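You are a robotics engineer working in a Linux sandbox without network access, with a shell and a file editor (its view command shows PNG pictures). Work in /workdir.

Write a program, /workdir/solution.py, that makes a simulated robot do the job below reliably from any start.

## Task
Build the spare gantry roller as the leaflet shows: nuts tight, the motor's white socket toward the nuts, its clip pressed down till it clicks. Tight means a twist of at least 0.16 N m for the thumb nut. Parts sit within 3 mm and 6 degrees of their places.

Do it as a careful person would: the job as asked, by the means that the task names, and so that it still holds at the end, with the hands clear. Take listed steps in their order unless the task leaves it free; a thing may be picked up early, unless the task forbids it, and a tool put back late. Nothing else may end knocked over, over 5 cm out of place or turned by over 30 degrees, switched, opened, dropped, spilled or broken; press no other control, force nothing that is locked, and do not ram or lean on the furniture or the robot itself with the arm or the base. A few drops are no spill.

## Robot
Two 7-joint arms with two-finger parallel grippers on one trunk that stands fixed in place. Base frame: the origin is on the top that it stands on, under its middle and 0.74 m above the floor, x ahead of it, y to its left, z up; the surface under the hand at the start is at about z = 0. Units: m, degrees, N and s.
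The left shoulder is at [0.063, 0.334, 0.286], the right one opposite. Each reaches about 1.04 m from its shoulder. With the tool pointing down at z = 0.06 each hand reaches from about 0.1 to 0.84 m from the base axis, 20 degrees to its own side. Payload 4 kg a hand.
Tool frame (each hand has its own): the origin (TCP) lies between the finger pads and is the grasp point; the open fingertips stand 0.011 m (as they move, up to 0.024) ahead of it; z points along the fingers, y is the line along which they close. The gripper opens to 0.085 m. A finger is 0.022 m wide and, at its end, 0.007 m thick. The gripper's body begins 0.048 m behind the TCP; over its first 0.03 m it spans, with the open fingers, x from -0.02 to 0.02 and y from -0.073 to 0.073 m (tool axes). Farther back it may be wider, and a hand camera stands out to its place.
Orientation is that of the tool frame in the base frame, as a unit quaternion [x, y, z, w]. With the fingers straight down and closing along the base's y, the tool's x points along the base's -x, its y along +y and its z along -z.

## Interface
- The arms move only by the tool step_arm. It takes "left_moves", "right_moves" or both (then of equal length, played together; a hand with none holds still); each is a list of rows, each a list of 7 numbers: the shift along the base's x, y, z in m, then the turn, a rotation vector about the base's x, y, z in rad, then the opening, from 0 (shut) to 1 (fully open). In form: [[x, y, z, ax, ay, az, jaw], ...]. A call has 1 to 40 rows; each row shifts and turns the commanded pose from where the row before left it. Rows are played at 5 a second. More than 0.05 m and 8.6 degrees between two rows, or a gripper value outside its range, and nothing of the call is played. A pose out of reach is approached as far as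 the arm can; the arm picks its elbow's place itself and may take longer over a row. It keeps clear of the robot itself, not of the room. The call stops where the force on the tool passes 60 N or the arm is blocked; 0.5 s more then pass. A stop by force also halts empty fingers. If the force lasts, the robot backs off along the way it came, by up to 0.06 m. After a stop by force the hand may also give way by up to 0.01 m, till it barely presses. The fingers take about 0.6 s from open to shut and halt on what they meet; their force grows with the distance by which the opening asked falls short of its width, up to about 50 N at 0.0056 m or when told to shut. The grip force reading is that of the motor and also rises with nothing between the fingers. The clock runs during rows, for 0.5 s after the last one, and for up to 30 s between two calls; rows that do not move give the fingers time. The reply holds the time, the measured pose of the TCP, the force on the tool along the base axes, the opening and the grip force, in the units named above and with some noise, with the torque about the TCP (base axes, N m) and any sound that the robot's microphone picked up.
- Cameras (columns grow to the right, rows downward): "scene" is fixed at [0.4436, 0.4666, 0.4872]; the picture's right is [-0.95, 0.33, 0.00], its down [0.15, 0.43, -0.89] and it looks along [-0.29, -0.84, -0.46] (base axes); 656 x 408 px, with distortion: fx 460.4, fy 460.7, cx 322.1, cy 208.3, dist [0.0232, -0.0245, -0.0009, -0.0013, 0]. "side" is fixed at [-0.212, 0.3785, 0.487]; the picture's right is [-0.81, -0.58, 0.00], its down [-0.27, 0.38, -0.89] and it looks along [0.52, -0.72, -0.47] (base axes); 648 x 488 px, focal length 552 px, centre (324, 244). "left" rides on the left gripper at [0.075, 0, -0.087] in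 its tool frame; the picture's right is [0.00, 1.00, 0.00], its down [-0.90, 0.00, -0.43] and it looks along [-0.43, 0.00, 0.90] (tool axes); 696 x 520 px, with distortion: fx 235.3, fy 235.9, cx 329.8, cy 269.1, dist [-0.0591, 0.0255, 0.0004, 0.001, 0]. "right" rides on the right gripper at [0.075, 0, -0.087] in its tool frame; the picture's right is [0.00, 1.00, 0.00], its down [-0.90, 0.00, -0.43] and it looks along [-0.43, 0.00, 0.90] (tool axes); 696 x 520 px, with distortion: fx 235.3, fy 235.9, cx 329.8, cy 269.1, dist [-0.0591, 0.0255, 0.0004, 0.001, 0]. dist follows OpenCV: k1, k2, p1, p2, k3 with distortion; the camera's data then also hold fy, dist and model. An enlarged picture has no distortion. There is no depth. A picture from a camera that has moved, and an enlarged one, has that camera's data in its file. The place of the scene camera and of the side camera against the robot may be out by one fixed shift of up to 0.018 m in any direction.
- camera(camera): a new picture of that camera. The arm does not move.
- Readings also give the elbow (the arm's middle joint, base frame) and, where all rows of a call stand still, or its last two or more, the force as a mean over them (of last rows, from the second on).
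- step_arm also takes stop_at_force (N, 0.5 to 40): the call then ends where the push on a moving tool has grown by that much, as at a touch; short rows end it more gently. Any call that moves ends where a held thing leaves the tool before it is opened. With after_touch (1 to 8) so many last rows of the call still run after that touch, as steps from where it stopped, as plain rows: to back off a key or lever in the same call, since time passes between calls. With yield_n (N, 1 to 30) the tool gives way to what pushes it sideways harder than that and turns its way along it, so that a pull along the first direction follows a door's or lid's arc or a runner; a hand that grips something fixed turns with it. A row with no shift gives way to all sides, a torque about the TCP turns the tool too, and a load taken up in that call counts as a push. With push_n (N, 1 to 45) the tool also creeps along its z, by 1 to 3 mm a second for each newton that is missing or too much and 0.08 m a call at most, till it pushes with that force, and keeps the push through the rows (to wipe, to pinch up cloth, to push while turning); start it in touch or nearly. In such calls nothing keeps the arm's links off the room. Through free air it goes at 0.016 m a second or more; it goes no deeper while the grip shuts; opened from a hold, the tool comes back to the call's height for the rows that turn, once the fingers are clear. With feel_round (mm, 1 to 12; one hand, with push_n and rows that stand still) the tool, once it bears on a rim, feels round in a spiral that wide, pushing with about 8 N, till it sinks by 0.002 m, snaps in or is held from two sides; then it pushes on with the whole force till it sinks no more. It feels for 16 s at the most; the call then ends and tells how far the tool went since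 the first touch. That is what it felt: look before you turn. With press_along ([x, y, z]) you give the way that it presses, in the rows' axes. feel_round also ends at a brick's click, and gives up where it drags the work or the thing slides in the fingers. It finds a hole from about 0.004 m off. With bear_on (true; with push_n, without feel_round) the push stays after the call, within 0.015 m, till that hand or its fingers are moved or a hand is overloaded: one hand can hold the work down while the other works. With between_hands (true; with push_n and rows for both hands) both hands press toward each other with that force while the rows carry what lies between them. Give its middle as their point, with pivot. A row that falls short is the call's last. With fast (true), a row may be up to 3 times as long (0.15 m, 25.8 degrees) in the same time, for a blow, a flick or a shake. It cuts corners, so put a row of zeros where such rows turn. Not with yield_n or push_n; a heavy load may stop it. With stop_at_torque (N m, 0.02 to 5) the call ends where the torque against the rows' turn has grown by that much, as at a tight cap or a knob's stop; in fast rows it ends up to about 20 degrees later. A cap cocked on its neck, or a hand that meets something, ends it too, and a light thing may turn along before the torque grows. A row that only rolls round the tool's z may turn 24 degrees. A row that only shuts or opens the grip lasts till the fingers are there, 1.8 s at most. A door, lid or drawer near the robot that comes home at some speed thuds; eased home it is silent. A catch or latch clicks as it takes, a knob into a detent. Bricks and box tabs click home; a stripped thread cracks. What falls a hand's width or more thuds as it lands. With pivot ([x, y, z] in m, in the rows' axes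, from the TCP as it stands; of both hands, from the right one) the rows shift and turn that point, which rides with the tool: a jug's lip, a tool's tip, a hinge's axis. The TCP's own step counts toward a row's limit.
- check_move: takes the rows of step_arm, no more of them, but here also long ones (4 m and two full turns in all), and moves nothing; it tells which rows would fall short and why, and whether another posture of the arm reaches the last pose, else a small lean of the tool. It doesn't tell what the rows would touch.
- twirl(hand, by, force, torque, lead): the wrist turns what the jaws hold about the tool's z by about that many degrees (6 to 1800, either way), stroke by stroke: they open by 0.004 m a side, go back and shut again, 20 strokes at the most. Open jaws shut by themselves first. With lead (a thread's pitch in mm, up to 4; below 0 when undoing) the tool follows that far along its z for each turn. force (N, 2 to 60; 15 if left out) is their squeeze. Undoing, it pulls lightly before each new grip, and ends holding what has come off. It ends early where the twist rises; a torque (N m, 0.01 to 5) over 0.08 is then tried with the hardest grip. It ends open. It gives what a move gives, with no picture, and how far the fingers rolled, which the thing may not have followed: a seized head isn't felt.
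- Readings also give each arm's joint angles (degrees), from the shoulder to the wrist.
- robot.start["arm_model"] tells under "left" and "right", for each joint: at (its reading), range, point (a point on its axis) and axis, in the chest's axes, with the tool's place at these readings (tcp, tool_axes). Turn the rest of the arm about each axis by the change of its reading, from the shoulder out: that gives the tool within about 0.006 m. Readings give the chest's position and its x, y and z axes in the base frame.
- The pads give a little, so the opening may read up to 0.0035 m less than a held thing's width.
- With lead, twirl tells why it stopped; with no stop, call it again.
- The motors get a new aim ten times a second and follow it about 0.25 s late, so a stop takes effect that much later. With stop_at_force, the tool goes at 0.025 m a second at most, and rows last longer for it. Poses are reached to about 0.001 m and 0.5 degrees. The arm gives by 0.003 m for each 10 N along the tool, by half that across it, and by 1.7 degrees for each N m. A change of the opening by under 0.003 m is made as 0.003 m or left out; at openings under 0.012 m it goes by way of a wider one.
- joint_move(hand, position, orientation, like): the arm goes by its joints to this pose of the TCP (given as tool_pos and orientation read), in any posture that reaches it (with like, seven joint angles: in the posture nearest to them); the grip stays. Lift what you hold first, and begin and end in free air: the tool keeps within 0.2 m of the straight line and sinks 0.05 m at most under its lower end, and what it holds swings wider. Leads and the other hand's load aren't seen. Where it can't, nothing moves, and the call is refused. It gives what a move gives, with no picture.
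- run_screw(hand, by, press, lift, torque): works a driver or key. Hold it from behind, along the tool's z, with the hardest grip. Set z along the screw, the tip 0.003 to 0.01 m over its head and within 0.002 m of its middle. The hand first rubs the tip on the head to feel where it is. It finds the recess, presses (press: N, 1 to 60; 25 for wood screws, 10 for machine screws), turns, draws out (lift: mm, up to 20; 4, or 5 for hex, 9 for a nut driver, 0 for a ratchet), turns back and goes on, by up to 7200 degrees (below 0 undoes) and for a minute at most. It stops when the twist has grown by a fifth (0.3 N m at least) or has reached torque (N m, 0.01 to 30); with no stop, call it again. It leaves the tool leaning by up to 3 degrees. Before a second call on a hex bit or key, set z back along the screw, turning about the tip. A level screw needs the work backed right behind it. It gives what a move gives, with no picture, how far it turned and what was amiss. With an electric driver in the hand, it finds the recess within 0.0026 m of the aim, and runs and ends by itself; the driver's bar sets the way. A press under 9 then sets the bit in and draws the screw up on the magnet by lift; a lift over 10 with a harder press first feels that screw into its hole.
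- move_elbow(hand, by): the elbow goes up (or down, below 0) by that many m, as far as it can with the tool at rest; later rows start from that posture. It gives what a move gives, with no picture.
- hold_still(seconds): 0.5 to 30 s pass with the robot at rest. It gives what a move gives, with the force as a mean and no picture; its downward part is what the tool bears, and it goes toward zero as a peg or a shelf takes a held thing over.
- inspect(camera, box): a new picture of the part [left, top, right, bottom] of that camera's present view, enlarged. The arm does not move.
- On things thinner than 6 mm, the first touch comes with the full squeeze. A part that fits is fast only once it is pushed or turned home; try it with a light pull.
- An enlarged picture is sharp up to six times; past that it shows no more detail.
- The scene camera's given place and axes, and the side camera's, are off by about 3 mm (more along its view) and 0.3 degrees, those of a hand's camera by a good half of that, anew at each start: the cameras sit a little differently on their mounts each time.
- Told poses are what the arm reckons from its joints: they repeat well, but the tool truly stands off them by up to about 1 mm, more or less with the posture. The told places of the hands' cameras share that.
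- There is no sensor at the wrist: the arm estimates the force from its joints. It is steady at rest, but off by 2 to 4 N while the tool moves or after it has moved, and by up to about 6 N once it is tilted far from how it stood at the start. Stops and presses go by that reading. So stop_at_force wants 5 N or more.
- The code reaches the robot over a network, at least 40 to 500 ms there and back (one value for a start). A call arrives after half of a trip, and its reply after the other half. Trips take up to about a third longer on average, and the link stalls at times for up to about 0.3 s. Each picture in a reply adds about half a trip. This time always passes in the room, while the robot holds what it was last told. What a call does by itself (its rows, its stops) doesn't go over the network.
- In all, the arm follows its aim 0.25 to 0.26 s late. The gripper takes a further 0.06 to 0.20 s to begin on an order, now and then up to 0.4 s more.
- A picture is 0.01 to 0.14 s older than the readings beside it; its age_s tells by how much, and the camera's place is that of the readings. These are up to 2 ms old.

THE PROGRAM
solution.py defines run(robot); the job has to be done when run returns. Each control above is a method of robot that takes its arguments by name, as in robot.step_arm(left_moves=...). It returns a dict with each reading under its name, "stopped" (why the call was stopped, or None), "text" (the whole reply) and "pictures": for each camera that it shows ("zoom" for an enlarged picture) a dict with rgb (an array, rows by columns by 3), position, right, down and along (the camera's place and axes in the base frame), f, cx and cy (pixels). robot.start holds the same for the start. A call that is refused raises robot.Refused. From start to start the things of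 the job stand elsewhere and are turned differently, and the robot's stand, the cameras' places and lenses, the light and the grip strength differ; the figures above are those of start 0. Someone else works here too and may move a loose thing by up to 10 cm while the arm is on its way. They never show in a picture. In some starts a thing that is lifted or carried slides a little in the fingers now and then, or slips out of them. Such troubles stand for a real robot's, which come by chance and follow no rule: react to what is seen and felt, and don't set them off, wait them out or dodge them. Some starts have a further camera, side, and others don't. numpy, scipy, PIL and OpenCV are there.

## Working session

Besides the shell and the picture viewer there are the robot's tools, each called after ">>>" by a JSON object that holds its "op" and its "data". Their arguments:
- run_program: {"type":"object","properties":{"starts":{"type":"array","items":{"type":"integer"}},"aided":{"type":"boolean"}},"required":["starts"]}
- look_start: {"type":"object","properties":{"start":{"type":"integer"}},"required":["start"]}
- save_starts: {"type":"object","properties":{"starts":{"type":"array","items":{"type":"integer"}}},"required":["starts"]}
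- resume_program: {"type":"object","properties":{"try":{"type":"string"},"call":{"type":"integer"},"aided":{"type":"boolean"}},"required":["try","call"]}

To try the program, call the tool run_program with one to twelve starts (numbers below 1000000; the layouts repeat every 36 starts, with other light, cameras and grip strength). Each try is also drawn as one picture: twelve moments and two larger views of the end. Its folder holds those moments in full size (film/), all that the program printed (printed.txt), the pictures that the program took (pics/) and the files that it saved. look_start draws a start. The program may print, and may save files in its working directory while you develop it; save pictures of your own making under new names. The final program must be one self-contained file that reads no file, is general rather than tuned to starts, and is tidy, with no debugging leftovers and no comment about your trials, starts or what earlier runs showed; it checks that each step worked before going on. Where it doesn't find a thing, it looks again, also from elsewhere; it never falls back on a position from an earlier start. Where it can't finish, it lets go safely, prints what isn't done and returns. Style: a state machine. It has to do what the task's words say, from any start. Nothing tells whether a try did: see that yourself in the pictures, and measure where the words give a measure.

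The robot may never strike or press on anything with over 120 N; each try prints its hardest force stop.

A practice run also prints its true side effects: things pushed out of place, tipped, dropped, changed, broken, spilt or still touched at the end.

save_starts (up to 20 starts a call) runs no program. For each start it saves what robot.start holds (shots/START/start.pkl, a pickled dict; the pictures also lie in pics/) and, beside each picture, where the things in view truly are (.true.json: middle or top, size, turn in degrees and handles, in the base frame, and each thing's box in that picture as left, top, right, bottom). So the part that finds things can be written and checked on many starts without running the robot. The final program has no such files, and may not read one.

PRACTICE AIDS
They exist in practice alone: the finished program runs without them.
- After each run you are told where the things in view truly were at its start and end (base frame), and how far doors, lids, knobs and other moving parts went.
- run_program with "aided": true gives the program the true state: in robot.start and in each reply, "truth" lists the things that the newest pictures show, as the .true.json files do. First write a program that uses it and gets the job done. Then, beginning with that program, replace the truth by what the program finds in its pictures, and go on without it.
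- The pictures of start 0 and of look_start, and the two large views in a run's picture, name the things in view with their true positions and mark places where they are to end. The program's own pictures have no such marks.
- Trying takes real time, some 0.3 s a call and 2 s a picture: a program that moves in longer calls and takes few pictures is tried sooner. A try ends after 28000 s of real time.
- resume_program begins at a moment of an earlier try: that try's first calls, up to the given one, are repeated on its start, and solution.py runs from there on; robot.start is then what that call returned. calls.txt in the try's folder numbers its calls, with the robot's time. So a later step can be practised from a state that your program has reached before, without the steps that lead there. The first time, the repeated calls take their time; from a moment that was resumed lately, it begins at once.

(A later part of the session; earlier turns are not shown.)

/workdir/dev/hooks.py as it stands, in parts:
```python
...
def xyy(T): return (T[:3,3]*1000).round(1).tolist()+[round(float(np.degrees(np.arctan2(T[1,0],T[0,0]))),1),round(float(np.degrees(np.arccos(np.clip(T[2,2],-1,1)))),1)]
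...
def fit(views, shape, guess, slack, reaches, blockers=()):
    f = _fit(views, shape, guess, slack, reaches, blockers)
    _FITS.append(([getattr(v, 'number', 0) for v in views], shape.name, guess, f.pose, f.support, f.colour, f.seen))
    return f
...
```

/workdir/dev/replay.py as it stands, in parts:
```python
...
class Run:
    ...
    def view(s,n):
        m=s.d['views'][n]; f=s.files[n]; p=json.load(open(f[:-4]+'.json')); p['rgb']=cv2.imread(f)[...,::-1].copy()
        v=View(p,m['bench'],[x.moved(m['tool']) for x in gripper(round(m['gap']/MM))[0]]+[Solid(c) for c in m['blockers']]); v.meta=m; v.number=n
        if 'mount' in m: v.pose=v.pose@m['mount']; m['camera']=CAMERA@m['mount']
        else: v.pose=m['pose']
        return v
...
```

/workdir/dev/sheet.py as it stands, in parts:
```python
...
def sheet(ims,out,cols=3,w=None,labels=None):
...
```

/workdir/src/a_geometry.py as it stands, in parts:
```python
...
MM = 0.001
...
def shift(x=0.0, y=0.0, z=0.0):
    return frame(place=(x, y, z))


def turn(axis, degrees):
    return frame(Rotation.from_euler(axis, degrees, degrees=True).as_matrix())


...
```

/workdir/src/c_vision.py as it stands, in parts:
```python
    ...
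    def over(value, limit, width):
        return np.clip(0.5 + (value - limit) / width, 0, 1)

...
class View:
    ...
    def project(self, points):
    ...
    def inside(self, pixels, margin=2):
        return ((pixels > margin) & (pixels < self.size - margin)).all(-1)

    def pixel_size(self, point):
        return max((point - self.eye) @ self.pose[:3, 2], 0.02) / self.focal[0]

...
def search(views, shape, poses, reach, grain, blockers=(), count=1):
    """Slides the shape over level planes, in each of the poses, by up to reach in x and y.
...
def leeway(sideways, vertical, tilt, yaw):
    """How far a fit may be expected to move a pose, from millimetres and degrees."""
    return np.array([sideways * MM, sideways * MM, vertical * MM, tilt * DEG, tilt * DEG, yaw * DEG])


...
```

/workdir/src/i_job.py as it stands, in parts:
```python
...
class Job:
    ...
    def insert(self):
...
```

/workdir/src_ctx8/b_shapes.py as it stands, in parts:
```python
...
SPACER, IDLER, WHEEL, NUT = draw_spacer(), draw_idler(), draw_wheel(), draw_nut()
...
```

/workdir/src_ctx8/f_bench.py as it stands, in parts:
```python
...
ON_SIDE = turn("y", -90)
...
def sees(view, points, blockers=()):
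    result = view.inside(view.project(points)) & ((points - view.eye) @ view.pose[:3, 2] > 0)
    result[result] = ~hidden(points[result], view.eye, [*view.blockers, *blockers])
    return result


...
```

>>> {"op": "run_program", "data": {"starts": [67,68,69,50,53,72,37,59]}}

```text
start 67: the program ran to its end; ended at 1128 s after 513 calls; force stops 0; side effects: none; picture: runs/030_start67/film.png
truly, at the start (base frame, m): spacer middle [0.091, -0.043, 0.005], turned -28.0 degrees; spacer middle [0.222, 0.085, 0.005], turned -10.0 degrees; grooved wheel middle [0.377, -0.027, 0.007], turned 90.0 degrees; spacer middle [0.245, -0.082, 0.005], turned -43.0 degrees; spacer middle [0.367, -0.222, 0.005], turned 111.0 degrees; grooved wheel middle [0.395, -0.169, 0.007], turned 153.0 degrees; spacer middle [0.481, -0.081, 0.005], turned -142.0 degrees; spacer middle [0.291, -0.091, 0.005], turned 142.0 degrees; grooved wheel middle [0.188, -0.034, 0.007], turned 60.0 degrees; belt idler middle [0.283, -0.153, 0.006], turned 18.0 degrees; belt idler middle [0.231, -0.216, 0.006], turned -26.0 degrees; motor plate middle [0.219, -0.555, 0.025], turned 139.0 degrees; stepper motor middle [0.247, -0.788, 0.038], turned 62.0 degrees; thumb nut middle [0.346, -0.641, 0.009], turned -90.0 degrees; thumb nut middle [0.399, -0.387, 0.009], turned -71.0 degrees; thumb nut middle [0.061, -0.587, 0.009], turned -117.0 degrees
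truly, at the end (base frame, m): spacer middle [0.229, -0.33, 0.045], turned 142.0 degrees; spacer middle [0.28, -0.372, 0.045], turned 37.0 degrees; grooved wheel middle [0.229, -0.33, 0.033], turned 60.0 degrees; spacer middle [0.229, -0.33, 0.021], turned -30.0 degrees; spacer middle [0.281, -0.288, 0.021], turned 37.0 degrees; grooved wheel middle [0.28, -0.372, 0.033], turned 67.0 degrees; spacer middle [0.28, -0.288, 0.045], turned -171.0 degrees; spacer middle [0.28, -0.372, 0.021], turned 142.0 degrees; grooved wheel middle [0.281, -0.288, 0.033], turned 17.0 degrees; belt idler middle [0.307, -0.316, 0.037], turned -28.0 degrees; belt idler middle [0.306, -0.344, 0.037], turned -31.0 degrees; motor plate middle [0.283, -0.33, 0.061], turned -90.0 degrees; stepper motor middle [0.325, -0.33, 0.067], turned -90.0 degrees; thumb nut middle [0.28, -0.372, 0.073], turned -13.0 degrees; thumb nut middle [0.281, -0.288, 0.073], turned -171.0 degrees; thumb nut middle [0.229, -0.33, 0.067], turned 88.0 degrees
bring: dropped on purpose
bring: dropped on purpose
bring: dropped on purpose
bring: dropped on purpose
bring: dropped on purpose
bring: dropped on purpose
bring: dropped on purpose
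insert: the clip does not stand in its slots
insert: the clip does not stand in its slots
insert: the clip does not stand in its slots
The gantry roller is built.

start 68: the program ran to its end; ended at 603 s after 414 calls; force stops 0; side effects: none; picture: runs/030_start68/film.png
truly, at the start (base frame, m): spacer middle [0.339, -0.062, 0.005], turned 41.0 degrees; spacer middle [0.355, -0.108, 0.005], turned 153.0 degrees; grooved wheel middle [0.124, -0.163, 0.007], turned 109.0 degrees; spacer middle [0.199, -0.047, 0.005], turned 5.0 degrees; spacer middle [0.142, -0.21, 0.005], turned -86.0 degrees; grooved wheel middle [0.203, -0.107, 0.007], turned -176.0 degrees; spacer middle [0.348, 0.039, 0.005], turned 88.0 degrees; spacer middle [0.066, -0.063, 0.005], turned -129.0 degrees; grooved wheel middle [0.097, 0.026, 0.007], turned 64.0 degrees; belt idler middle [0.272, -0.099, 0.006], turned -162.0 degrees; belt idler middle [0.384, -0.147, 0.006], turned -61.0 degrees; motor plate middle [0.367, -0.493, 0.02], turned -179.0 degrees; stepper motor middle [0.074, -0.626, 0.038], turned -156.0 degrees; thumb nut middle [0.354, -0.352, 0.009], turned -61.0 degrees; thumb nut middle [0.137, -0.351, 0.009], turned -161.0 degrees; thumb nut middle [0.144, -0.261, 0.009], turned 160.0 degrees
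truly, at the end (base frame, m): spacer middle [0.357, -0.027, 0.005], turned -121.0 degrees; spacer middle [0.355, -0.108, 0.005], turned 153.0 degrees; grooved wheel middle [0.124, -0.163, 0.007], turned 109.0 degrees; spacer middle [0.199, -0.047, 0.005], turned 5.0 degrees; spacer middle [0.142, -0.21, 0.005], turned -86.0 degrees; grooved wheel middle [0.203, -0.107, 0.007], turned -176.0 degrees; spacer middle [0.348, 0.039, 0.005], turned 88.0 degrees; spacer middle [0.066, -0.063, 0.005], turned -129.0 degrees; grooved wheel middle [0.097, 0.026, 0.007], turned 64.0 degrees; belt idler middle [0.331, -0.063, 0.008], turned -95.0 degrees; belt idler middle [0.306, -0.217, 0.037], turned -98.0 degrees; motor plate middle [0.367, -0.493, 0.02], turned -179.0 degrees; stepper motor middle [0.074, -0.626, 0.038], turned -156.0 degrees; thumb nut middle [0.354, -0.352, 0.009], turned -61.0 degrees; thumb nut middle [0.137, -0.351, 0.009], turned -161.0 degrees; thumb nut middle [0.144, -0.261, 0.009], turned 160.0 degrees
pick: the fingers did not get the idler
bring: dropped on purpose
bring: dropped on purpose
approach: the idler is not where it was
approach: the idler is not where it was
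seek: a idler is not to be seen
approach: the idler is not where it was
approach: the idler is not where it was
seek: a idler is not to be seen
seek: a idler is not to be seen
approach: the idler is not where it was
seek: a idler is not to be seen
seek: a idler is not to be seen
seek: a idler is not to be seen
approach: the idler is not where it was
Not done: idler, spacer, spacer, spacer, wheel, wheel, wheel, spacer, spacer, spacer, plate, nut, nut, nut, motor, clip

start 69: the program ran to its end; ended at 824 s after 574 calls; force stops 0; side effects: none; picture: runs/030_start69/film.png
truly, at the start (base frame, m): spacer middle [0.073, -0.037, 0.005], turned 88.0 degrees; spacer middle [0.307, -0.035, 0.005], turned 15.0 degrees; grooved wheel middle [0.352, 0.347, 0.007], turned -77.0 degrees; spacer middle [0.099, 0.077, 0.005], turned -89.0 degrees; spacer middle [0.297, 0.182, 0.005], turned -56.0 degrees; grooved wheel middle [0.175, 0.215, 0.007], turned 133.0 degrees; spacer middle [0.374, 0.071, 0.005], turned -167.0 degrees; spacer middle [0.292, 0.241, 0.005], turned -138.0 degrees; grooved wheel middle [0.356, 0.164, 0.007], turned 165.0 degrees; belt idler middle [0.227, 0.199, 0.006], turned 84.0 degrees; belt idler middle [0.349, 0.286, 0.006], turned 163.0 degrees; motor plate middle [0.254, -0.158, 0.022], turned -120.0 degrees; stepper motor middle [0.461, -0.267, 0.038], turned -40.0 degrees; thumb nut middle [0.03, -0.186, 0.009], turned -136.0 degrees; thumb nut middle [0.004, -0.096, 0.009], turned 22.0 degrees; thumb nut middle [0.408, -0.116, 0.009], turned -147.0 degrees
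truly, at the end (base frame, m): spacer middle [0.073, -0.037, 0.005], turned 88.0 degrees; spacer middle [0.307, -0.035, 0.005], turned 15.0 degrees; grooved wheel middle [0.352, 0.347, 0.007], turned -77.0 degrees; spacer middle [0.099, 0.077, 0.005], turned -89.0 degrees; spacer middle [0.297, 0.182, 0.005], turned -56.0 degrees; grooved wheel middle [0.175, 0.215, 0.007], turned 133.0 degrees; spacer middle [0.374, 0.071, 0.005], turned -167.0 degrees; spacer middle [0.292, 0.241, 0.005], turned -138.0 degrees; grooved wheel middle [0.356, 0.164, 0.007], turned 165.0 degrees; belt idler middle [0.27, 0.13, 0.02], turned 9.0 degrees; belt idler middle [0.257, 0.084, 0.037], turned 164.0 degrees; motor plate middle [0.254, -0.158, 0.022], turned -120.0 degrees; stepper motor middle [0.461, -0.267, 0.038], turned -40.0 degrees; thumb nut middle [0.03, -0.186, 0.009], turned -136.0 degrees; thumb nut middle [0.004, -0.096, 0.009], turned 22.0 degrees; thumb nut middle [0.408, -0.116, 0.009], turned -147.0 degrees
bring: dropped on purpose
approach: the idler is not where it was
approach: the idler is not where it was
approach: the idler is not where it was
approach: the idler is not where it was
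approach: the idler is not where it was
seek: a idler is not to be seen
approach: the idler is not where it was
seek: a idler is not to be seen
seek: a idler is not to be seen
seek: a idler is not to be seen
seek: a idler is not to be seen
seek: a idler is not to be seen
seek: a idler is not to be seen
seek: a idler is not to be seen
seek: a idler is not to be seen
seek: a idler is not to be seen
seek: a idler is not to be seen
Not done: idler, spacer, spacer, spacer, wheel, wheel, wheel, spacer, spacer, spacer, plate, nut, nut, nut, motor, clip

start 50: the program ran to its end; ended at 1255 s after 593 calls; force stops 0; side effects: none; picture: runs/030_start50/film.png
truly, at the start (base frame, m): spacer middle [0.332, -0.004, 0.005], turned 6.0 degrees; spacer middle [0.387, 0.048, 0.005], turned 121.0 degrees; grooved wheel middle [0.28, 0.236, 0.007], turned -122.0 degrees; spacer middle [0.284, 0.155, 0.005], turned -153.0 degrees; spacer middle [0.123, -0.047, 0.005], turned -158.0 degrees; grooved wheel middle [0.34, 0.116, 0.007], turned -177.0 degrees; spacer middle [0.162, 0.282, 0.005], turned -121.0 degrees; spacer middle [0.114, 0.034, 0.005], turned 124.0 degrees; grooved wheel middle [0.368, 0.253, 0.007], turned -59.0 degrees; belt idler middle [0.107, 0.12, 0.006], turned 25.0 degrees; belt idler middle [0.007, 0.142, 0.006], turned -144.0 degrees; motor plate middle [0.155, -0.141, 0.025], turned -122.0 degrees; stepper motor middle [0.357, -0.107, 0.038], turned -102.0 degrees; thumb nut middle [0.293, -0.267, 0.009], turned -90.0 degrees; thumb nut middle [0.348, -0.262, 0.009], turned -133.0 degrees; thumb nut middle [0.373, -0.341, 0.009], turned -162.0 degrees
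truly, at the end (base frame, m): spacer middle [0.231, 0.062, 0.021], turned 79.0 degrees; spacer middle [0.273, 0.16, 0.007], turned 46.0 degrees; grooved wheel middle [0.23, -0.022, 0.033], turned -151.0 degrees; spacer middle [0.23, -0.022, 0.045], turned -98.0 degrees; spacer middle [0.179, 0.02, 0.021], turned -175.0 degrees; grooved wheel middle [0.231, 0.062, 0.033], turned 167.0 degrees; spacer middle [0.23, -0.022, 0.021], turned -93.0 degrees; spacer middle [0.231, 0.062, 0.045], turned 111.0 degrees; grooved wheel middle [0.179, 0.02, 0.033], turned -83.0 degrees; belt idler middle [0.257, 0.034, 0.037], turned -5.0 degrees; belt idler middle [0.257, 0.006, 0.037], turned 125.0 degrees; motor plate middle [0.155, -0.141, 0.025], turned -122.0 degrees; stepper motor middle [0.357, -0.107, 0.038], turned -102.0 degrees; thumb nut middle [0.293, -0.267, 0.009], turned -90.0 degrees; thumb nut middle [0.348, -0.262, 0.009], turned -133.0 degrees; thumb nut middle [0.373, -0.341, 0.009], turned -162.0 degrees
bring: dropped on purpose
bring: dropped on purpose
bring: dropped on purpose
approach: the spacer is not where it was
bring: dropped on purpose
bring: dropped on purpose
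bring: dropped on purpose
choose: no way to take a spacer
choose: no way to take a spacer
choose: no way to take a spacer
choose: no way to take a spacer
choose: no way to take a spacer
choose: no way to take a spacer
bring: dropped on purpose
bring: the right arm was stopped: stopped (right hand): the held thing left the tool; the commanded pose is now the measured one
pick: the fingers did not get the spacer
pick: the fingers did not get the spacer
choose: no way to take a spacer
choose: no way to take a spacer
choose: no way to take a spacer
choose: no way to take a spacer
choose: no way to take a spacer
choose: no way to take a spacer
choose: no way to take a spacer
choose: no way to take a spacer
choose: no way to take a spacer
choose: no way to take a spacer
choose: no way to take a spacer
choose: no way to take a spacer
choose: no way to take a spacer
Not done: spacer, plate, nut, nut, nut, motor, clip

start 53: the program ran to its end; ended at 717 s after 410 calls; force stops 0; side effects: none; picture: runs/030_start53/film.png
truly, at the start (base frame, m): spacer middle [0.312, 0.411, 0.005], turned -164.0 degrees; spacer middle [0.182, 0.14, 0.005], turned 103.0 degrees; grooved wheel middle [0.211, 0.412, 0.007], turned 168.0 degrees; spacer middle [0.092, 0.13, 0.005], turned -91.0 degrees; spacer middle [0.307, 0.303, 0.005], turned -39.0 degrees; grooved wheel middle [0.421, 0.537, 0.007], turned -96.0 degrees; spacer middle [0.396, 0.429, 0.005], turned 142.0 degrees; spacer middle [0.316, 0.545, 0.005], turned -130.0 degrees; grooved wheel middle [0.073, 0.228, 0.007], turned -133.0 degrees; belt idler middle [0.327, 0.452, 0.006], turned 158.0 degrees; belt idler middle [0.191, 0.467, 0.006], turned -26.0 degrees; motor plate middle [0.144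, -0.065, 0.02], turned 74.0 degrees; stepper motor middle [0.395, -0.238, 0.038], turned -141.0 degrees; thumb nut middle [0.505, -0.074, 0.009], turned 169.0 degrees; thumb nut middle [0.336, -0.167, 0.009], turned -144.0 degrees; thumb nut middle [0.392, 0.137, 0.009], turned -174.0 degrees
truly, at the end (base frame, m): spacer middle [0.312, 0.411, 0.005], turned -164.0 degrees; spacer middle [0.182, 0.14, 0.005], turned 103.0 degrees; grooved wheel middle [0.211, 0.412, 0.007], turned 168.0 degrees; spacer middle [0.092, 0.13, 0.005], turned -91.0 degrees; spacer middle [0.307, 0.303, 0.005], turned -39.0 degrees; grooved wheel middle [0.421, 0.537, 0.007], turned -96.0 degrees; spacer middle [0.396, 0.429, 0.005], turned 142.0 degrees; spacer middle [0.316, 0.545, 0.005], turned -130.0 degrees; grooved wheel middle [0.073, 0.228, 0.007], turned -133.0 degrees; belt idler middle [0.21, 0.248, 0.02], turned 78.0 degrees; belt idler middle [0.307, 0.184, 0.037], turned -10.0 degrees; motor plate middle [0.144, -0.065, 0.02], turned 74.0 degrees; stepper motor middle [0.395, -0.238, 0.038], turned -141.0 degrees; thumb nut middle [0.505, -0.074, 0.009], turned 169.0 degrees; thumb nut middle [0.336, -0.167, 0.009], turned -144.0 degrees; thumb nut middle [0.392, 0.137, 0.009], turned -174.0 degrees
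bring: dropped on purpose
approach: the idler is not where it was
seek: a idler is not to be seen
seek: a idler is not to be seen
seek: a idler is not to be seen
approach: the idler is not where it was
approach: the idler is not where it was
seek: a idler is not to be seen
seek: a idler is not to be seen
approach: the idler is not where it was
seek: a idler is not to be seen
seek: a idler is not to be seen
seek: a idler is not to be seen
Not done: idler, spacer, spacer, spacer, wheel, wheel, wheel, spacer, spacer, spacer, plate, nut, nut, nut, motor, clip

start 72: the program ran to its end; ended at 575 s after 312 calls; force stops 0; side effects: none; picture: runs/030_start72/film.png
truly, at the start (base frame, m): spacer middle [0.278, 0.045, 0.005], turned -119.0 degrees; spacer middle [0.423, -0.154, 0.005], turned 155.0 degrees; grooved wheel middle [0.368, -0.115, 0.007], turned 115.0 degrees; spacer middle [0.268, -0.032, 0.005], turned -90.0 degrees; spacer middle [0.47, -0.122, 0.005], turned 147.0 degrees; grooved wheel middle [0.292, -0.173, 0.007], turned -19.0 degrees; spacer middle [0.414, -0.285, 0.005], turned -145.0 degrees; spacer middle [0.181, -0.212, 0.005], turned 179.0 degrees; grooved wheel middle [0.114, 0.04, 0.007], turned 144.0 degrees; belt idler middle [0.153, -0.322, 0.006], turned -116.0 degrees; belt idler middle [0.365, -0.194, 0.006], turned -131.0 degrees; motor plate middle [0.129, -0.526, 0.011], turned -92.0 degrees; stepper motor middle [0.362, -0.751, 0.038], turned 97.0 degrees; thumb nut middle [0.162, -0.393, 0.009], turned 62.0 degrees; thumb nut middle [0.282, -0.611, 0.009], turned -82.0 degrees; thumb nut middle [0.23, -0.793, 0.009], turned 95.0 degrees
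truly, at the end (base frame, m): spacer middle [0.278, 0.045, 0.005], turned -119.0 degrees; spacer middle [0.423, -0.154, 0.005], turned 155.0 degrees; grooved wheel middle [0.368, -0.115, 0.007], turned 115.0 degrees; spacer middle [0.268, -0.032, 0.005], turned -90.0 degrees; spacer middle [0.47, -0.122, 0.005], turned 147.0 degrees; grooved wheel middle [0.292, -0.173, 0.007], turned -19.0 degrees; spacer middle [0.414, -0.285, 0.005], turned -145.0 degrees; spacer middle [0.181, -0.212, 0.005], turned 179.0 degrees; grooved wheel middle [0.114, 0.04, 0.007], turned 144.0 degrees; belt idler middle [0.122, -0.335, 0.006], turned -96.0 degrees; belt idler middle [0.307, -0.316, 0.037], turned -147.0 degrees; motor plate middle [0.129, -0.526, 0.011], turned -92.0 degrees; stepper motor middle [0.362, -0.751, 0.038], turned 97.0 degrees; thumb nut middle [0.162, -0.393, 0.009], turned 62.0 degrees; thumb nut middle [0.282, -0.611, 0.009], turned -82.0 degrees; thumb nut middle [0.23, -0.793, 0.009], turned 95.0 degrees
bring: dropped on purpose
choose: no way to take a idler
choose: no way to take a idler
choose: no way to take a idler
choose: no way to take a idler
seek: a idler is not to be seen
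approach: the idler is not where it was
approach: the idler is not where it was
approach: the idler is not where it was
approach: the idler is not where it was
approach: the idler is not where it was
approach: the idler is not where it was
seek: a idler is not to be seen
Not done: idler, spacer, spacer, spacer, wheel, wheel, wheel, spacer, spacer, spacer, plate, nut, nut, nut, motor, clip

start 37: the program ran to its end; ended at 680 s after 292 calls; force stops 0; side effects: none; picture: runs/030_start37/film.png
truly, at the start (base frame, m): spacer middle [0.183, -0.148, 0.005], turned 95.0 degrees; spacer middle [0.305, -0.145, 0.005], turned 9.0 degrees; grooved wheel middle [0.17, 0.361, 0.007], turned -73.0 degrees; spacer middle [0.382, 0.273, 0.005], turned -146.0 degrees; spacer middle [0.282, 0.116, 0.005], turned -171.0 degrees; grooved wheel middle [0.089, 0.014, 0.007], turned 85.0 degrees; spacer middle [0.275, 0.283, 0.005], turned -26.0 degrees; spacer middle [0.339, 0.207, 0.005], turned -130.0 degrees; grooved wheel middle [0.229, 0.208, 0.007], turned 77.0 degrees; belt idler middle [0.106, 0.091, 0.006], turned 100.0 degrees; belt idler middle [0.33, 0.151, 0.006], turned -64.0 degrees; motor plate middle [0.09, 0.172, 0.011], turned 37.0 degrees; stepper motor middle [0.113, -0.143, 0.038], turned 82.0 degrees; thumb nut middle [0.194, -0.488, 0.009], turned -144.0 degrees; thumb nut middle [0.136, -0.239, 0.009], turned -13.0 degrees; thumb nut middle [0.343, -0.262, 0.009], turned 70.0 degrees
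truly, at the end (base frame, m): spacer middle [0.228, -0.188, 0.011], turned 94.0 degrees; spacer middle [0.231, 0.012, 0.021], turned -60.0 degrees; grooved wheel middle [0.231, -0.071, 0.033], turned -27.0 degrees; spacer middle [0.231, -0.071, 0.045], turned -147.0 degrees; spacer middle [0.231, -0.071, 0.021], turned -172.0 degrees; grooved wheel middle [0.179, -0.03, 0.033], turned 100.0 degrees; spacer middle [0.231, 0.013, 0.045], turned -41.0 degrees; spacer middle [0.179, -0.03, 0.021], turned -131.0 degrees; grooved wheel middle [0.231, 0.013, 0.033], turned 79.0 degrees; belt idler middle [0.257, -0.043, 0.037], turned 71.0 degrees; belt idler middle [0.257, -0.015, 0.037], turned -64.0 degrees; motor plate middle [0.09, 0.172, 0.011], turned 37.0 degrees; stepper motor middle [0.113, -0.143, 0.038], turned 82.0 degrees; thumb nut middle [0.194, -0.488, 0.009], turned -144.0 degrees; thumb nut middle [0.136, -0.239, 0.009], turned -13.0 degrees; thumb nut middle [0.343, -0.262, 0.009], turned 70.0 degrees
bring: dropped on purpose
bring: dropped on purpose
choose: no way to take a spacer
choose: no way to take a spacer
choose: no way to take a spacer
choose: no way to take a spacer
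choose: no way to take a spacer
choose: no way to take a spacer
choose: no way to take a spacer
choose: no way to take a spacer
choose: no way to take a spacer
choose: no way to take a spacer
choose: no way to take a spacer
choose: no way to take a spacer
choose: no way to take a spacer
Not done: spacer, plate, nut, nut, nut, motor, clip

start 59: the program ran to its end; ended at 1653 s after 801 calls; force stops 0; side effects: none; picture: runs/030_start59/film.png
truly, at the start (base frame, m): spacer middle [0.184, -0.086, 0.005], turned -65.0 degrees; spacer middle [0.306, 0.238, 0.005], turned -92.0 degrees; grooved wheel middle [0.203, 0.194, 0.007], turned 109.0 degrees; spacer middle [0.221, 0.073, 0.005], turned 51.0 degrees; spacer middle [0.14, -0.12, 0.005], turned 127.0 degrees; grooved wheel middle [0.083, 0.119, 0.007], turned -44.0 degrees; spacer middle [0.397, 0.193, 0.005], turned -144.0 degrees; spacer middle [0.486, 0.251, 0.005], turned -154.0 degrees; grooved wheel middle [0.276, 0.097, 0.007], turned -150.0 degrees; belt idler middle [0.401, 0.126, 0.006], turned -14.0 degrees; belt idler middle [0.247, 0.256, 0.006], turned -50.0 degrees; motor plate middle [0.33, -0.229, 0.025], turned -105.0 degrees; stepper motor middle [0.556, -0.335, 0.038], turned 170.0 degrees; thumb nut middle [0.512, -0.276, 0.009], turned 86.0 degrees; thumb nut middle [0.401, -0.349, 0.009], turned 161.0 degrees; thumb nut middle [0.044, -0.164, 0.009], turned -40.0 degrees
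truly, at the end (base frame, m): spacer middle [0.23, -0.029, 0.045], turned 143.0 degrees; spacer middle [0.23, -0.029, 0.021], turned -102.0 degrees; grooved wheel middle [0.281, -0.072, 0.033], turned 81.0 degrees; spacer middle [0.281, -0.072, 0.021], turned -35.0 degrees; spacer middle [0.281, 0.012, 0.021], turned 140.0 degrees; grooved wheel middle [0.23, -0.029, 0.033], turned -59.0 degrees; grooved wheel middle [0.282, 0.012, 0.033], turned -149.0 degrees; belt idler middle [0.307, -0.044, 0.037], turned -31.0 degrees; belt idler middle [0.307, -0.016, 0.037], turned -90.0 degrees; motor plate middle [0.283, -0.03, 0.061], turned -91.0 degrees; stepper motor middle [0.556, -0.335, 0.038], turned 170.0 degrees; thumb nut middle [0.281, 0.012, 0.073], turned 39.0 degrees; thumb nut middle [0.405, -0.135, 0.014], turned 29.0 degrees; thumb nut middle [0.281, -0.072, 0.073], turned -130.0 degrees; motor clip middle [0.178, -0.32, 0.01], turned -79.0 degrees; motor block middle [0.26, -0.395, 0.015], turned -90.0 degrees
bring: dropped on purpose
bring: dropped on purpose
bring: dropped on purpose
bring: dropped on purpose
bring: dropped on purpose
bring: dropped on purpose
seek: a nut is not to be seen
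seek: a nut is not to be seen
seek: a nut is not to be seen
seek: a nut is not to be seen
seek: a nut is not to be seen
seek: a nut is not to be seen
approach: the nut is not where it was
approach: the nut is not where it was
seek: a nut is not to be seen
seek: a nut is not to be seen
seek: a nut is not to be seen
seek: a nut is not to be seen
seek: a nut is not to be seen
seek: a nut is not to be seen
Not done: nut, motor, clip
```

```bash
cd /workdir; for r in 68 69 53 72; do echo "--- $r"; awk '/^DROP/{s=1} s' runs/030_start$r/log.txt | grep -E "^DROP|^locate|^TROUBLE|^plan|^parts|MAXRSS" | python -c "
import sys,re
for i,l in enumerate(sys.stdin):
    if i>16 and not l.startswith('MAX'): continue
    if l.startswith('parts'): l='parts '+'; '.join(p for p in l[6:].strip().split('; ') if 'idler' in p)+'\n'
    print(re.sub(r' +',' ',l)[:135].rstrip())"; done
```

```text
--- 68
DROP idler [335.4, -94.6, 105.6, 163.1, 17.1]
parts idler 359,-243,22/90 0.41; idler 251,-135,5/0 0.77; idler 428,-73,6/0 0.86; idler 359,-222,22/89 0.47
plan idler [428.0, -73.8, 6.4, -0.4, 0.5] right pitch 0 cost 12.3 pick 2.5 place 7.7 [ 35. 33. -0. 103. 1. 43. -66.] [ 24. 15. -0. 134.
locate idler [428.1, -73.2, 5.9, -0.4, 0.2] [ 0.2 0.6 -0.5 0.2 0.7 0. ] sup0.84 col1.00 seen1.00
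plan idler [251.5, -135.8, 5.7, 0.2, 0.2] right pitch -45 cost 28.6 pick 6.7 place 3.9 [ 65. 45. -0. 103. 18. 76. 13.] [ 51. 39. -1. 11
locate idler [252.3, -135.3, 6.3, 0.2, 0.1] [ 0.8 0.4 0.5 -0.1 -0.2 0. ] sup0.83 col0.87 seen1.00
DROP idler over [308.9, -188.7, 103.0, -89.9, 5.1]
parts idler 359,-243,22/90 0.41; idler 359,-222,22/89 0.47
plan idler [359.6, -222.5, 22.1, -177.4, 89.9] right pitch -25 cost 78.3 pick 4.9 place 0.1 [ 1. 21. 9. 131. -46. 40. -44.] [ 41. 38. 7
locate idler [360.3, -216.9, 18.9, -1.6, 90.1] [ 0.7 5.6 -3.2 0. 0.2 0.3] sup0.37 col0.50 seen1.00
TROUBLE in approach : the idler is not where it was
parts idler 359,-243,22/90 0.41
plan idler [359.6, -243.3, 22.4, 174.7, 90.0] right pitch 0 cost 70.3 pick 3.8 place 0.1 [ 16. 19. -0. 127. 0. 34. -16.] [ 47. 21. -0.
locate idler [374.3, -237.6, 45.1, -0.2, 112.5] [14.7 5.7 22.7 0.1 22.6 0.2] sup0.64 col0.50 seen1.00
TROUBLE in approach : the idler is not where it was
TROUBLE in seek : a idler is not to be seen
parts idler 359,-233,22/90 0.44; idler 359,-214,22/90 0.45
MAXRSS 357
--- 69
DROP idler [294.5, 182.2, 106.5, -43.4, 21.3]
parts idler 207,109,23/88 0.40; idler 347,286,5/0 0.86
plan idler [207.8, 109.0, 23.2, 130.5, 88.4] right pitch 0 cost 85.9 pick 3.7 place 0.1 [ 72. 33. -0. 99. 2. 48. -35.] [ 41. 27. -0. 11
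locate idler [201.0, 117.2, 23.0, 130.3, 88.3] [-6.8 8.2 -0.2 -0.1 -0.1 -1. ] sup0.29 col0.50 seen1.00
TROUBLE in approach : the idler is not where it was
parts idler 347,286,5/0 0.86; idler 309,55,22/90 0.41
plan idler [309.5, 55.3, 22.8, 179.4, 90.1] right pitch 0 cost 70.5 pick 3.6 place 0.1 [ 57. 33. -0. 100. 0. 47. -57.] [ 42. 27. -0. 11
locate idler [325.2, 61.7, 45.9, 0.1, 66.6] [15.7 6.3 23.1 -0.1 23.5 -0.4] sup0.63 col0.50 seen1.00
TROUBLE in approach : the idler is not where it was
parts idler 347,286,5/0 0.86; idler 309,64,23/90 0.42; idler 310,78,22/90 0.42
plan idler [310.7, 78.8, 22.9, -179.9, 90.1] right pitch 0 cost 95.4 pick 16.7 place 1.0 [ 59. 36. -0. 95. 0. 50. -149.] [ 73. 39. 39.
locate idler [310.2, 85.8, 20.9, -179.9, 91.5] [-0.5 7. -2.1 0. -1.4 0.1] sup0.55 col0.50 seen1.00
TROUBLE in approach : the idler is not where it was
parts idler 347,286,5/0 0.86; idler 310,69,22/90 0.42
plan idler [310.2, 69.2, 22.5, 179.8, 90.2] right pitch 0 cost 70.4 pick 3.8 place 1.0 [ 58. 34. -0. 98. 0. 48. -148.] [ 73. 38. 40. 10
locate idler [310.2, 77.8, 19.4, -180.0, 91.3] [-0. 8.6 -3.2 -0. -1.1 0.1] sup0.58 col0.50 seen1.00
TROUBLE in approach : the idler is not where it was
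MAXRSS 472
--- 53
DROP idler over [256.9, 217.4, 101.2, -61.7, 21.0]
parts idler 312,90,22/91 0.47
plan idler [312.5, 90.0, 22.8, -89.4, 91.4] right pitch -45 cost 34.4 pick 5.9 place 3.9 [ 69. 45. 49. 134. -107. 71. 152.] [ 39. 48. 1
locate idler [313.8, 88.5, 22.5, -90.6, 92.0] [ 1.2 -1.5 -0.3 0.6 0.1 -4.1] sup0.32 col0.50 seen1.00
TROUBLE in approach : the idler is not where it was
TROUBLE in seek : a idler is not to be seen
TROUBLE in seek : a idler is not to be seen
TROUBLE in seek : a idler is not to be seen
parts idler 360,167,21/89 0.47; idler 360,183,21/89 0.44
plan idler [360.8, 167.6, 21.6, -0.1, 89.8] left pitch 0 cost 85.8 pick 7.0 place 0.1 [ 29. 22. -0. 121. -0. 37. -119.] [ 51. 50. -0. 6
locate idler [360.6, 161.0, 17.6, -179.5, 90.2] [-0.2 -6.6 -4. 0. -0.4 0.3] sup0.58 col0.50 seen1.00
TROUBLE in approach : the idler is not where it was
parts idler 360,183,21/89 0.44
plan idler [360.8, 183.1, 21.9, 0.5, 89.8] left pitch 0 cost 69.9 pick 4.1 place 0.1 [ 26. 21. -0. 123. -0. 36. -116.] [ 43. 35. -0. 99
locate idler [360.6, 174.0, 18.7, 0.7, 89.6] [-0.2 -9.1 -3.2 -0. 0.2 0.4] sup0.51 col0.50 seen1.00
TROUBLE in approach : the idler is not where it was
TROUBLE in seek : a idler is not to be seen
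MAXRSS 440
--- 72
DROP idler [193.0, -366.8, 109.0, -119.6, 23.9]
parts idler 121,-334,5/0 0.78
TROUBLE in choose : no way to take a idler
parts idler 121,-335,5/0 0.64
TROUBLE in choose : no way to take a idler
parts idler 122,-335,5/0 0.51
TROUBLE in choose : no way to take a idler
parts idler 251,-491,11/89 0.48
TROUBLE in choose : no way to take a idler
TROUBLE in seek : a idler is not to be seen
parts idler 360,-326,22/90 0.41; idler 360,-335,23/90 0.43; idler 360,-317,23/90 0.42; idler 252,-524,9/89 0.41
plan idler [360.4, -335.0, 23.2, 180.0, 90.1] right pitch 0 cost 87.4 pick 20.6 place 0.1 [ -1. 17. -0. 129. 0. 33. -89.] [ 41. 36. -0.
locate idler [361.0, -341.5, 19.9, -179.7, 90.8] [ 0.5 -6.5 -3.3 0. -0.8 0.1] sup0.59 col0.50 seen0.96
TROUBLE in approach : the idler is not where it was
parts idler 360,-326,22/90 0.41; idler 360,-317,23/90 0.42; idler 252,-524,9/89 0.41
plan idler [360.5, -317.8, 23.1, 179.7, 90.1] right pitch 0 cost 86.2 pick 20.7 place 0.1 [ 2. 17. -0. 129. 0. 33. -92.] [ 25. 22. -0.
locate idler [361.7, -318.9, 38.6, 1.9, 89.7] [ 1.3 -1.1 15.5 -0. 0.4 1.5] sup0.46 col0.50 seen0.94
MAXRSS 336
```

```bash
cd /workdir && cat dev/replay.py dev/sheet.py
```

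```text
from lib import *
import json, os
SH={s.name:s for s in (JIG,BOARD,BASE,LEAFLET,*STOCK)}
class Run:
    def __init__(s,name):
        s.dir=sorted(glob.glob(f'/workdir/runs/{name}*'))[0]; s.d=pickle.load(open(s.dir+'/dump.pkl','rb')); s.start=int(s.dir.split('start')[-1].split('_')[0])
        files=[f for f in sorted(glob.glob(s.dir+'/pics/*.png'),key=lambda f:int(os.path.basename(f).split('_')[0])) if not os.path.basename(f).startswith('000')]
        s.files=dict(zip(sorted(s.d['views']),files[-len(s.d['views']):]))
    def view(s,n):
        m=s.d['views'][n]; f=s.files[n]; p=json.load(open(f[:-4]+'.json')); p['rgb']=cv2.imread(f)[...,::-1].copy()
        v=View(p,m['bench'],[x.moved(m['tool']) for x in gripper(round(m['gap']/MM))[0]]+[Solid(c) for c in m['blockers']]); v.meta=m; v.number=n
        if 'mount' in m: v.pose=v.pose@m['mount']; m['camera']=CAMERA@m['mount']
        else: v.pose=m['pose']
        return v
    def room(s,n=None):
        r=Room(); r.jig=s.d['jig']; r.furniture=[Solid(c) for c in s.d['furniture']]; r.walls=[Solid(c) for c in s.d['walls']]
        r.clutter=None if s.d['clutter'] is None else cKDTree(s.d['clutter'])
        r.parts=[Part(SH[a],b,c,d) for a,b,c,d in s.d['parts']] if n is None else [Part(SH[a],b,1,d) for a,b,d in s.d['views'][n]['parts']]
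        return r
    def last_fit(s,n): 
        f=[f for f in s.d['fits'] if n in f[0]]; return f[-1] if f else None
    def show(s,ns,out='view/a.png',cols=4,w=490):
        ims=[]
        for n in ns:
            f=s.last_fit(n); ims.append(over(s.view(n),[(SH[f[1]],f[3])] if f else []))
        sheet(ims,out,cols,w=w,labels=list(ns))
if __name__=='__main__':
    r=Run(sys.argv[1]); ns=[int(a) for a in sys.argv[2:]] or sorted(r.files); r.show(ns,cols=min(len(ns),3 if len(ns)<10 else 5),w=660 if len(ns)<10 else 396)
import cv2,numpy as np,sys
def sheet(ims,out,cols=3,w=None,labels=None):
    ims=[i if i.ndim==3 else cv2.cvtColor(i,cv2.COLOR_GRAY2BGR) for i in ims]
    if w: ims=[cv2.resize(i,(w,int(i.shape[0]*w/i.shape[1])),interpolation=cv2.INTER_AREA) for i in ims]
    H=max(i.shape[0] for i in ims); W=max(i.shape[1] for i in ims)
    ims=[cv2.copyMakeBorder(i,0,H-i.shape[0],0,W-i.shape[1],0) for i in ims]
    for k,i in enumerate(ims): cv2.putText(i,str(labels[k] if labels else k),(5,18),0,0.55,(255,255,0),2)
    while len(ims)%cols: ims.append(np.zeros_like(ims[0]))
    cv2.imwrite(out,cv2.cvtColor(np.vstack([np.hstack(ims[i:i+cols]) for i in range(0,len(ims),cols)]),cv2.COLOR_RGB2BGR))
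```

```bash
cd /workdir && cat > dev/fallen.py <<'X'
from replay import *
CASES=[('030_start69',IDLER,(270,130,20)),('030_start53',IDLER,(210,248,20)),('030_start68',IDLER,(331,-63,8)),('030_start59',NUT,(405,-135,14)),
('030_start50',SPACER,(273,160,7)),('030_start37',SPACER,(228,-188,11)),('030_start72',IDLER,(122,-335,6))]
def views_of(r,p,count=3):
    L=open(r.dir+'/log.txt').read().split('\n'); last=0; n=0
    for l in L:
        if l.startswith('#'): n=int(l.split()[0][1:])
        if l.startswith('DROP') or 'left the tool' in l or 'did not get' in l: last=n
    out=[]
    for n in sorted(r.files):
        if n>last and r.d['views'][n]['zoom']:
            v=r.view(n)
            if sees(v,p[None])[0] and v.inside(v.project(p[None]),30)[0]: out.append(v)
            if len(out)==count: break
    return out
if __name__=='__main__':
    ims=[];lab=[]
    for run,sh,p in CASES:
        r=Run(run); p=np.array(p)*MM
        vs=views_of(r,p)
        for v in vs+[None]*(3-len(vs)):
            if v is None: ims.append(np.zeros((260,260,3),np.uint8)); lab.append(''); continue
            u=v.project(p); s=v.pixel_size(p); k=int(.035/s)
            im=cv2.getRectSubPix((255*(v.rgb/255)**.75).astype(np.uint8),(2*k,2*k),tuple(map(float,u)))
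            ims.append(cv2.resize(im,(260,260),interpolation=cv2.INTER_CUBIC)); lab.append('%s #%d %.2f'%(run[9:],v.number,s*1e3))
    order=[i*3+j for j in range(3) for i in range(len(CASES))]
    sheet([ims[i] for i in order],'/workdir/view/a.png',len(CASES),labels=[lab[i] for i in order])
X
python dev/fallen.py
```

```text
(no output)
```

View /workdir/view/a.png

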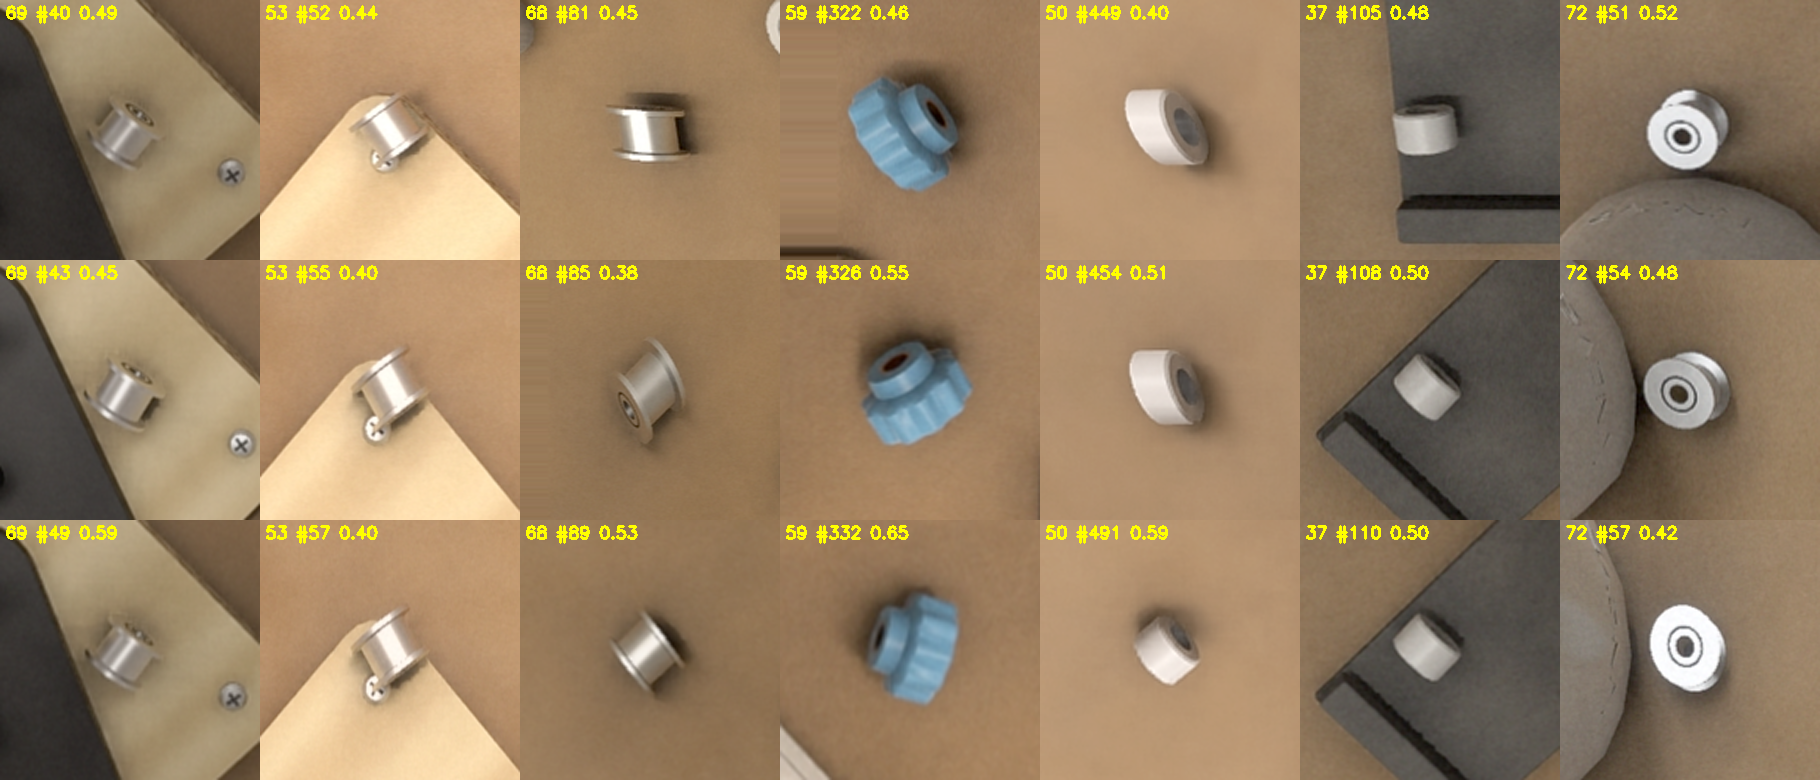

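```bash
cd /workdir && cat > /tmp/t2.py <<'X'
import sys; sys.path.insert(0,'/workdir/dev')
from fallen import *
ims=[];lab=[]
for run,sh,p in CASES[:4]:
    r=Run(run); p=np.array(p)*MM
    vs=views_of(r,p,4)
    poses=[shift(*p)@turn('z',y)@ON_SIDE for y in range(0,360,6)]
    res=[search([v],sh,poses,.003,.5*MM)[0] for v in vs]
    for v,(s,pose) in zip(vs,res):
        f=fit([v],sh,pose,leeway(3,.5,.6,6),(2,1.2,.7))
        print(run,v.number,'search %.2f'%s,xyy(f.pose),'sup %.2f col %.2f'%(f.support,f.colour))
        im=over(v,[(sh,f.pose)],scale=6,crop=40); ims.append(cv2.resize(im,(int(im.shape[1]*380/max(im.shape[:2])),int(im.shape[0]*380/max(im.shape[:2]))),interpolation=cv2.INTER_NEAREST if max(im.shape[:2])<380 else cv2.INTER_AREA)); lab.append(run[9:])
sheet(ims,'/workdir/view/a.png',4,labels=lab)
X
python /tmp/t2.py
```

```text
030_start69 40 search 0.46 [273.2, 128.2, 20.0, -13.2, 90.0] sup 0.18 col 0.83
030_start69 43 search 0.16 [273.2, 132.8, 20.0, 11.1, 89.8] sup 0.22 col 0.50
030_start69 49 search 0.19 [270.3, 130.2, 20.0, -146.3, 89.9] sup 0.19 col 0.50
030_start69 55 search 0.44 [273.2, 131.3, 20.0, -163.6, 90.0] sup 0.21 col 0.92
030_start53 52 search 0.29 [211.3, 250.7, 19.9, 161.4, 90.3] sup 0.35 col 0.50
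030_start53 55 search 0.34 [210.2, 248.7, 19.9, -11.3, 90.5] sup 0.47 col 0.50
030_start53 57 search 0.34 [210.2, 248.5, 19.9, -11.5, 90.1] sup 0.45 col 0.50
030_start53 60 search 0.20 [210.7, 248.9, 20.1, 165.7, 89.9] sup 0.39 col 0.50
030_start68 81 search 0.40 [329.9, -65.5, 8.0, -2.4, 89.6] sup 0.49 col 0.50
030_start68 85 search 0.21 [330.3, -62.9, 8.0, 178.3, 90.0] sup 0.51 col 0.50
030_start68 89 search 0.35 [329.9, -62.8, 8.1, 175.1, 89.9] sup 0.61 col 0.50
030_start68 94 search 0.24 [330.6, -64.3, 7.9, 168.6, 90.5] sup 0.28 col 0.50
030_start59 322 search 0.57 [404.9, -134.8, 14.0, 124.9, 90.2] sup 0.41 col 0.46
030_start59 326 search 0.58 [404.3, -134.9, 14.0, 118.3, 90.2] sup 0.40 col 0.48
030_start59 332 search 0.71 [404.3, -135.0, 14.1, 127.5, 90.3] sup 0.44 col 1.00
030_start59 347 search 0.77 [403.1, -135.1, 14.0, -60.1, 89.8] sup 0.40 col 1.00
```

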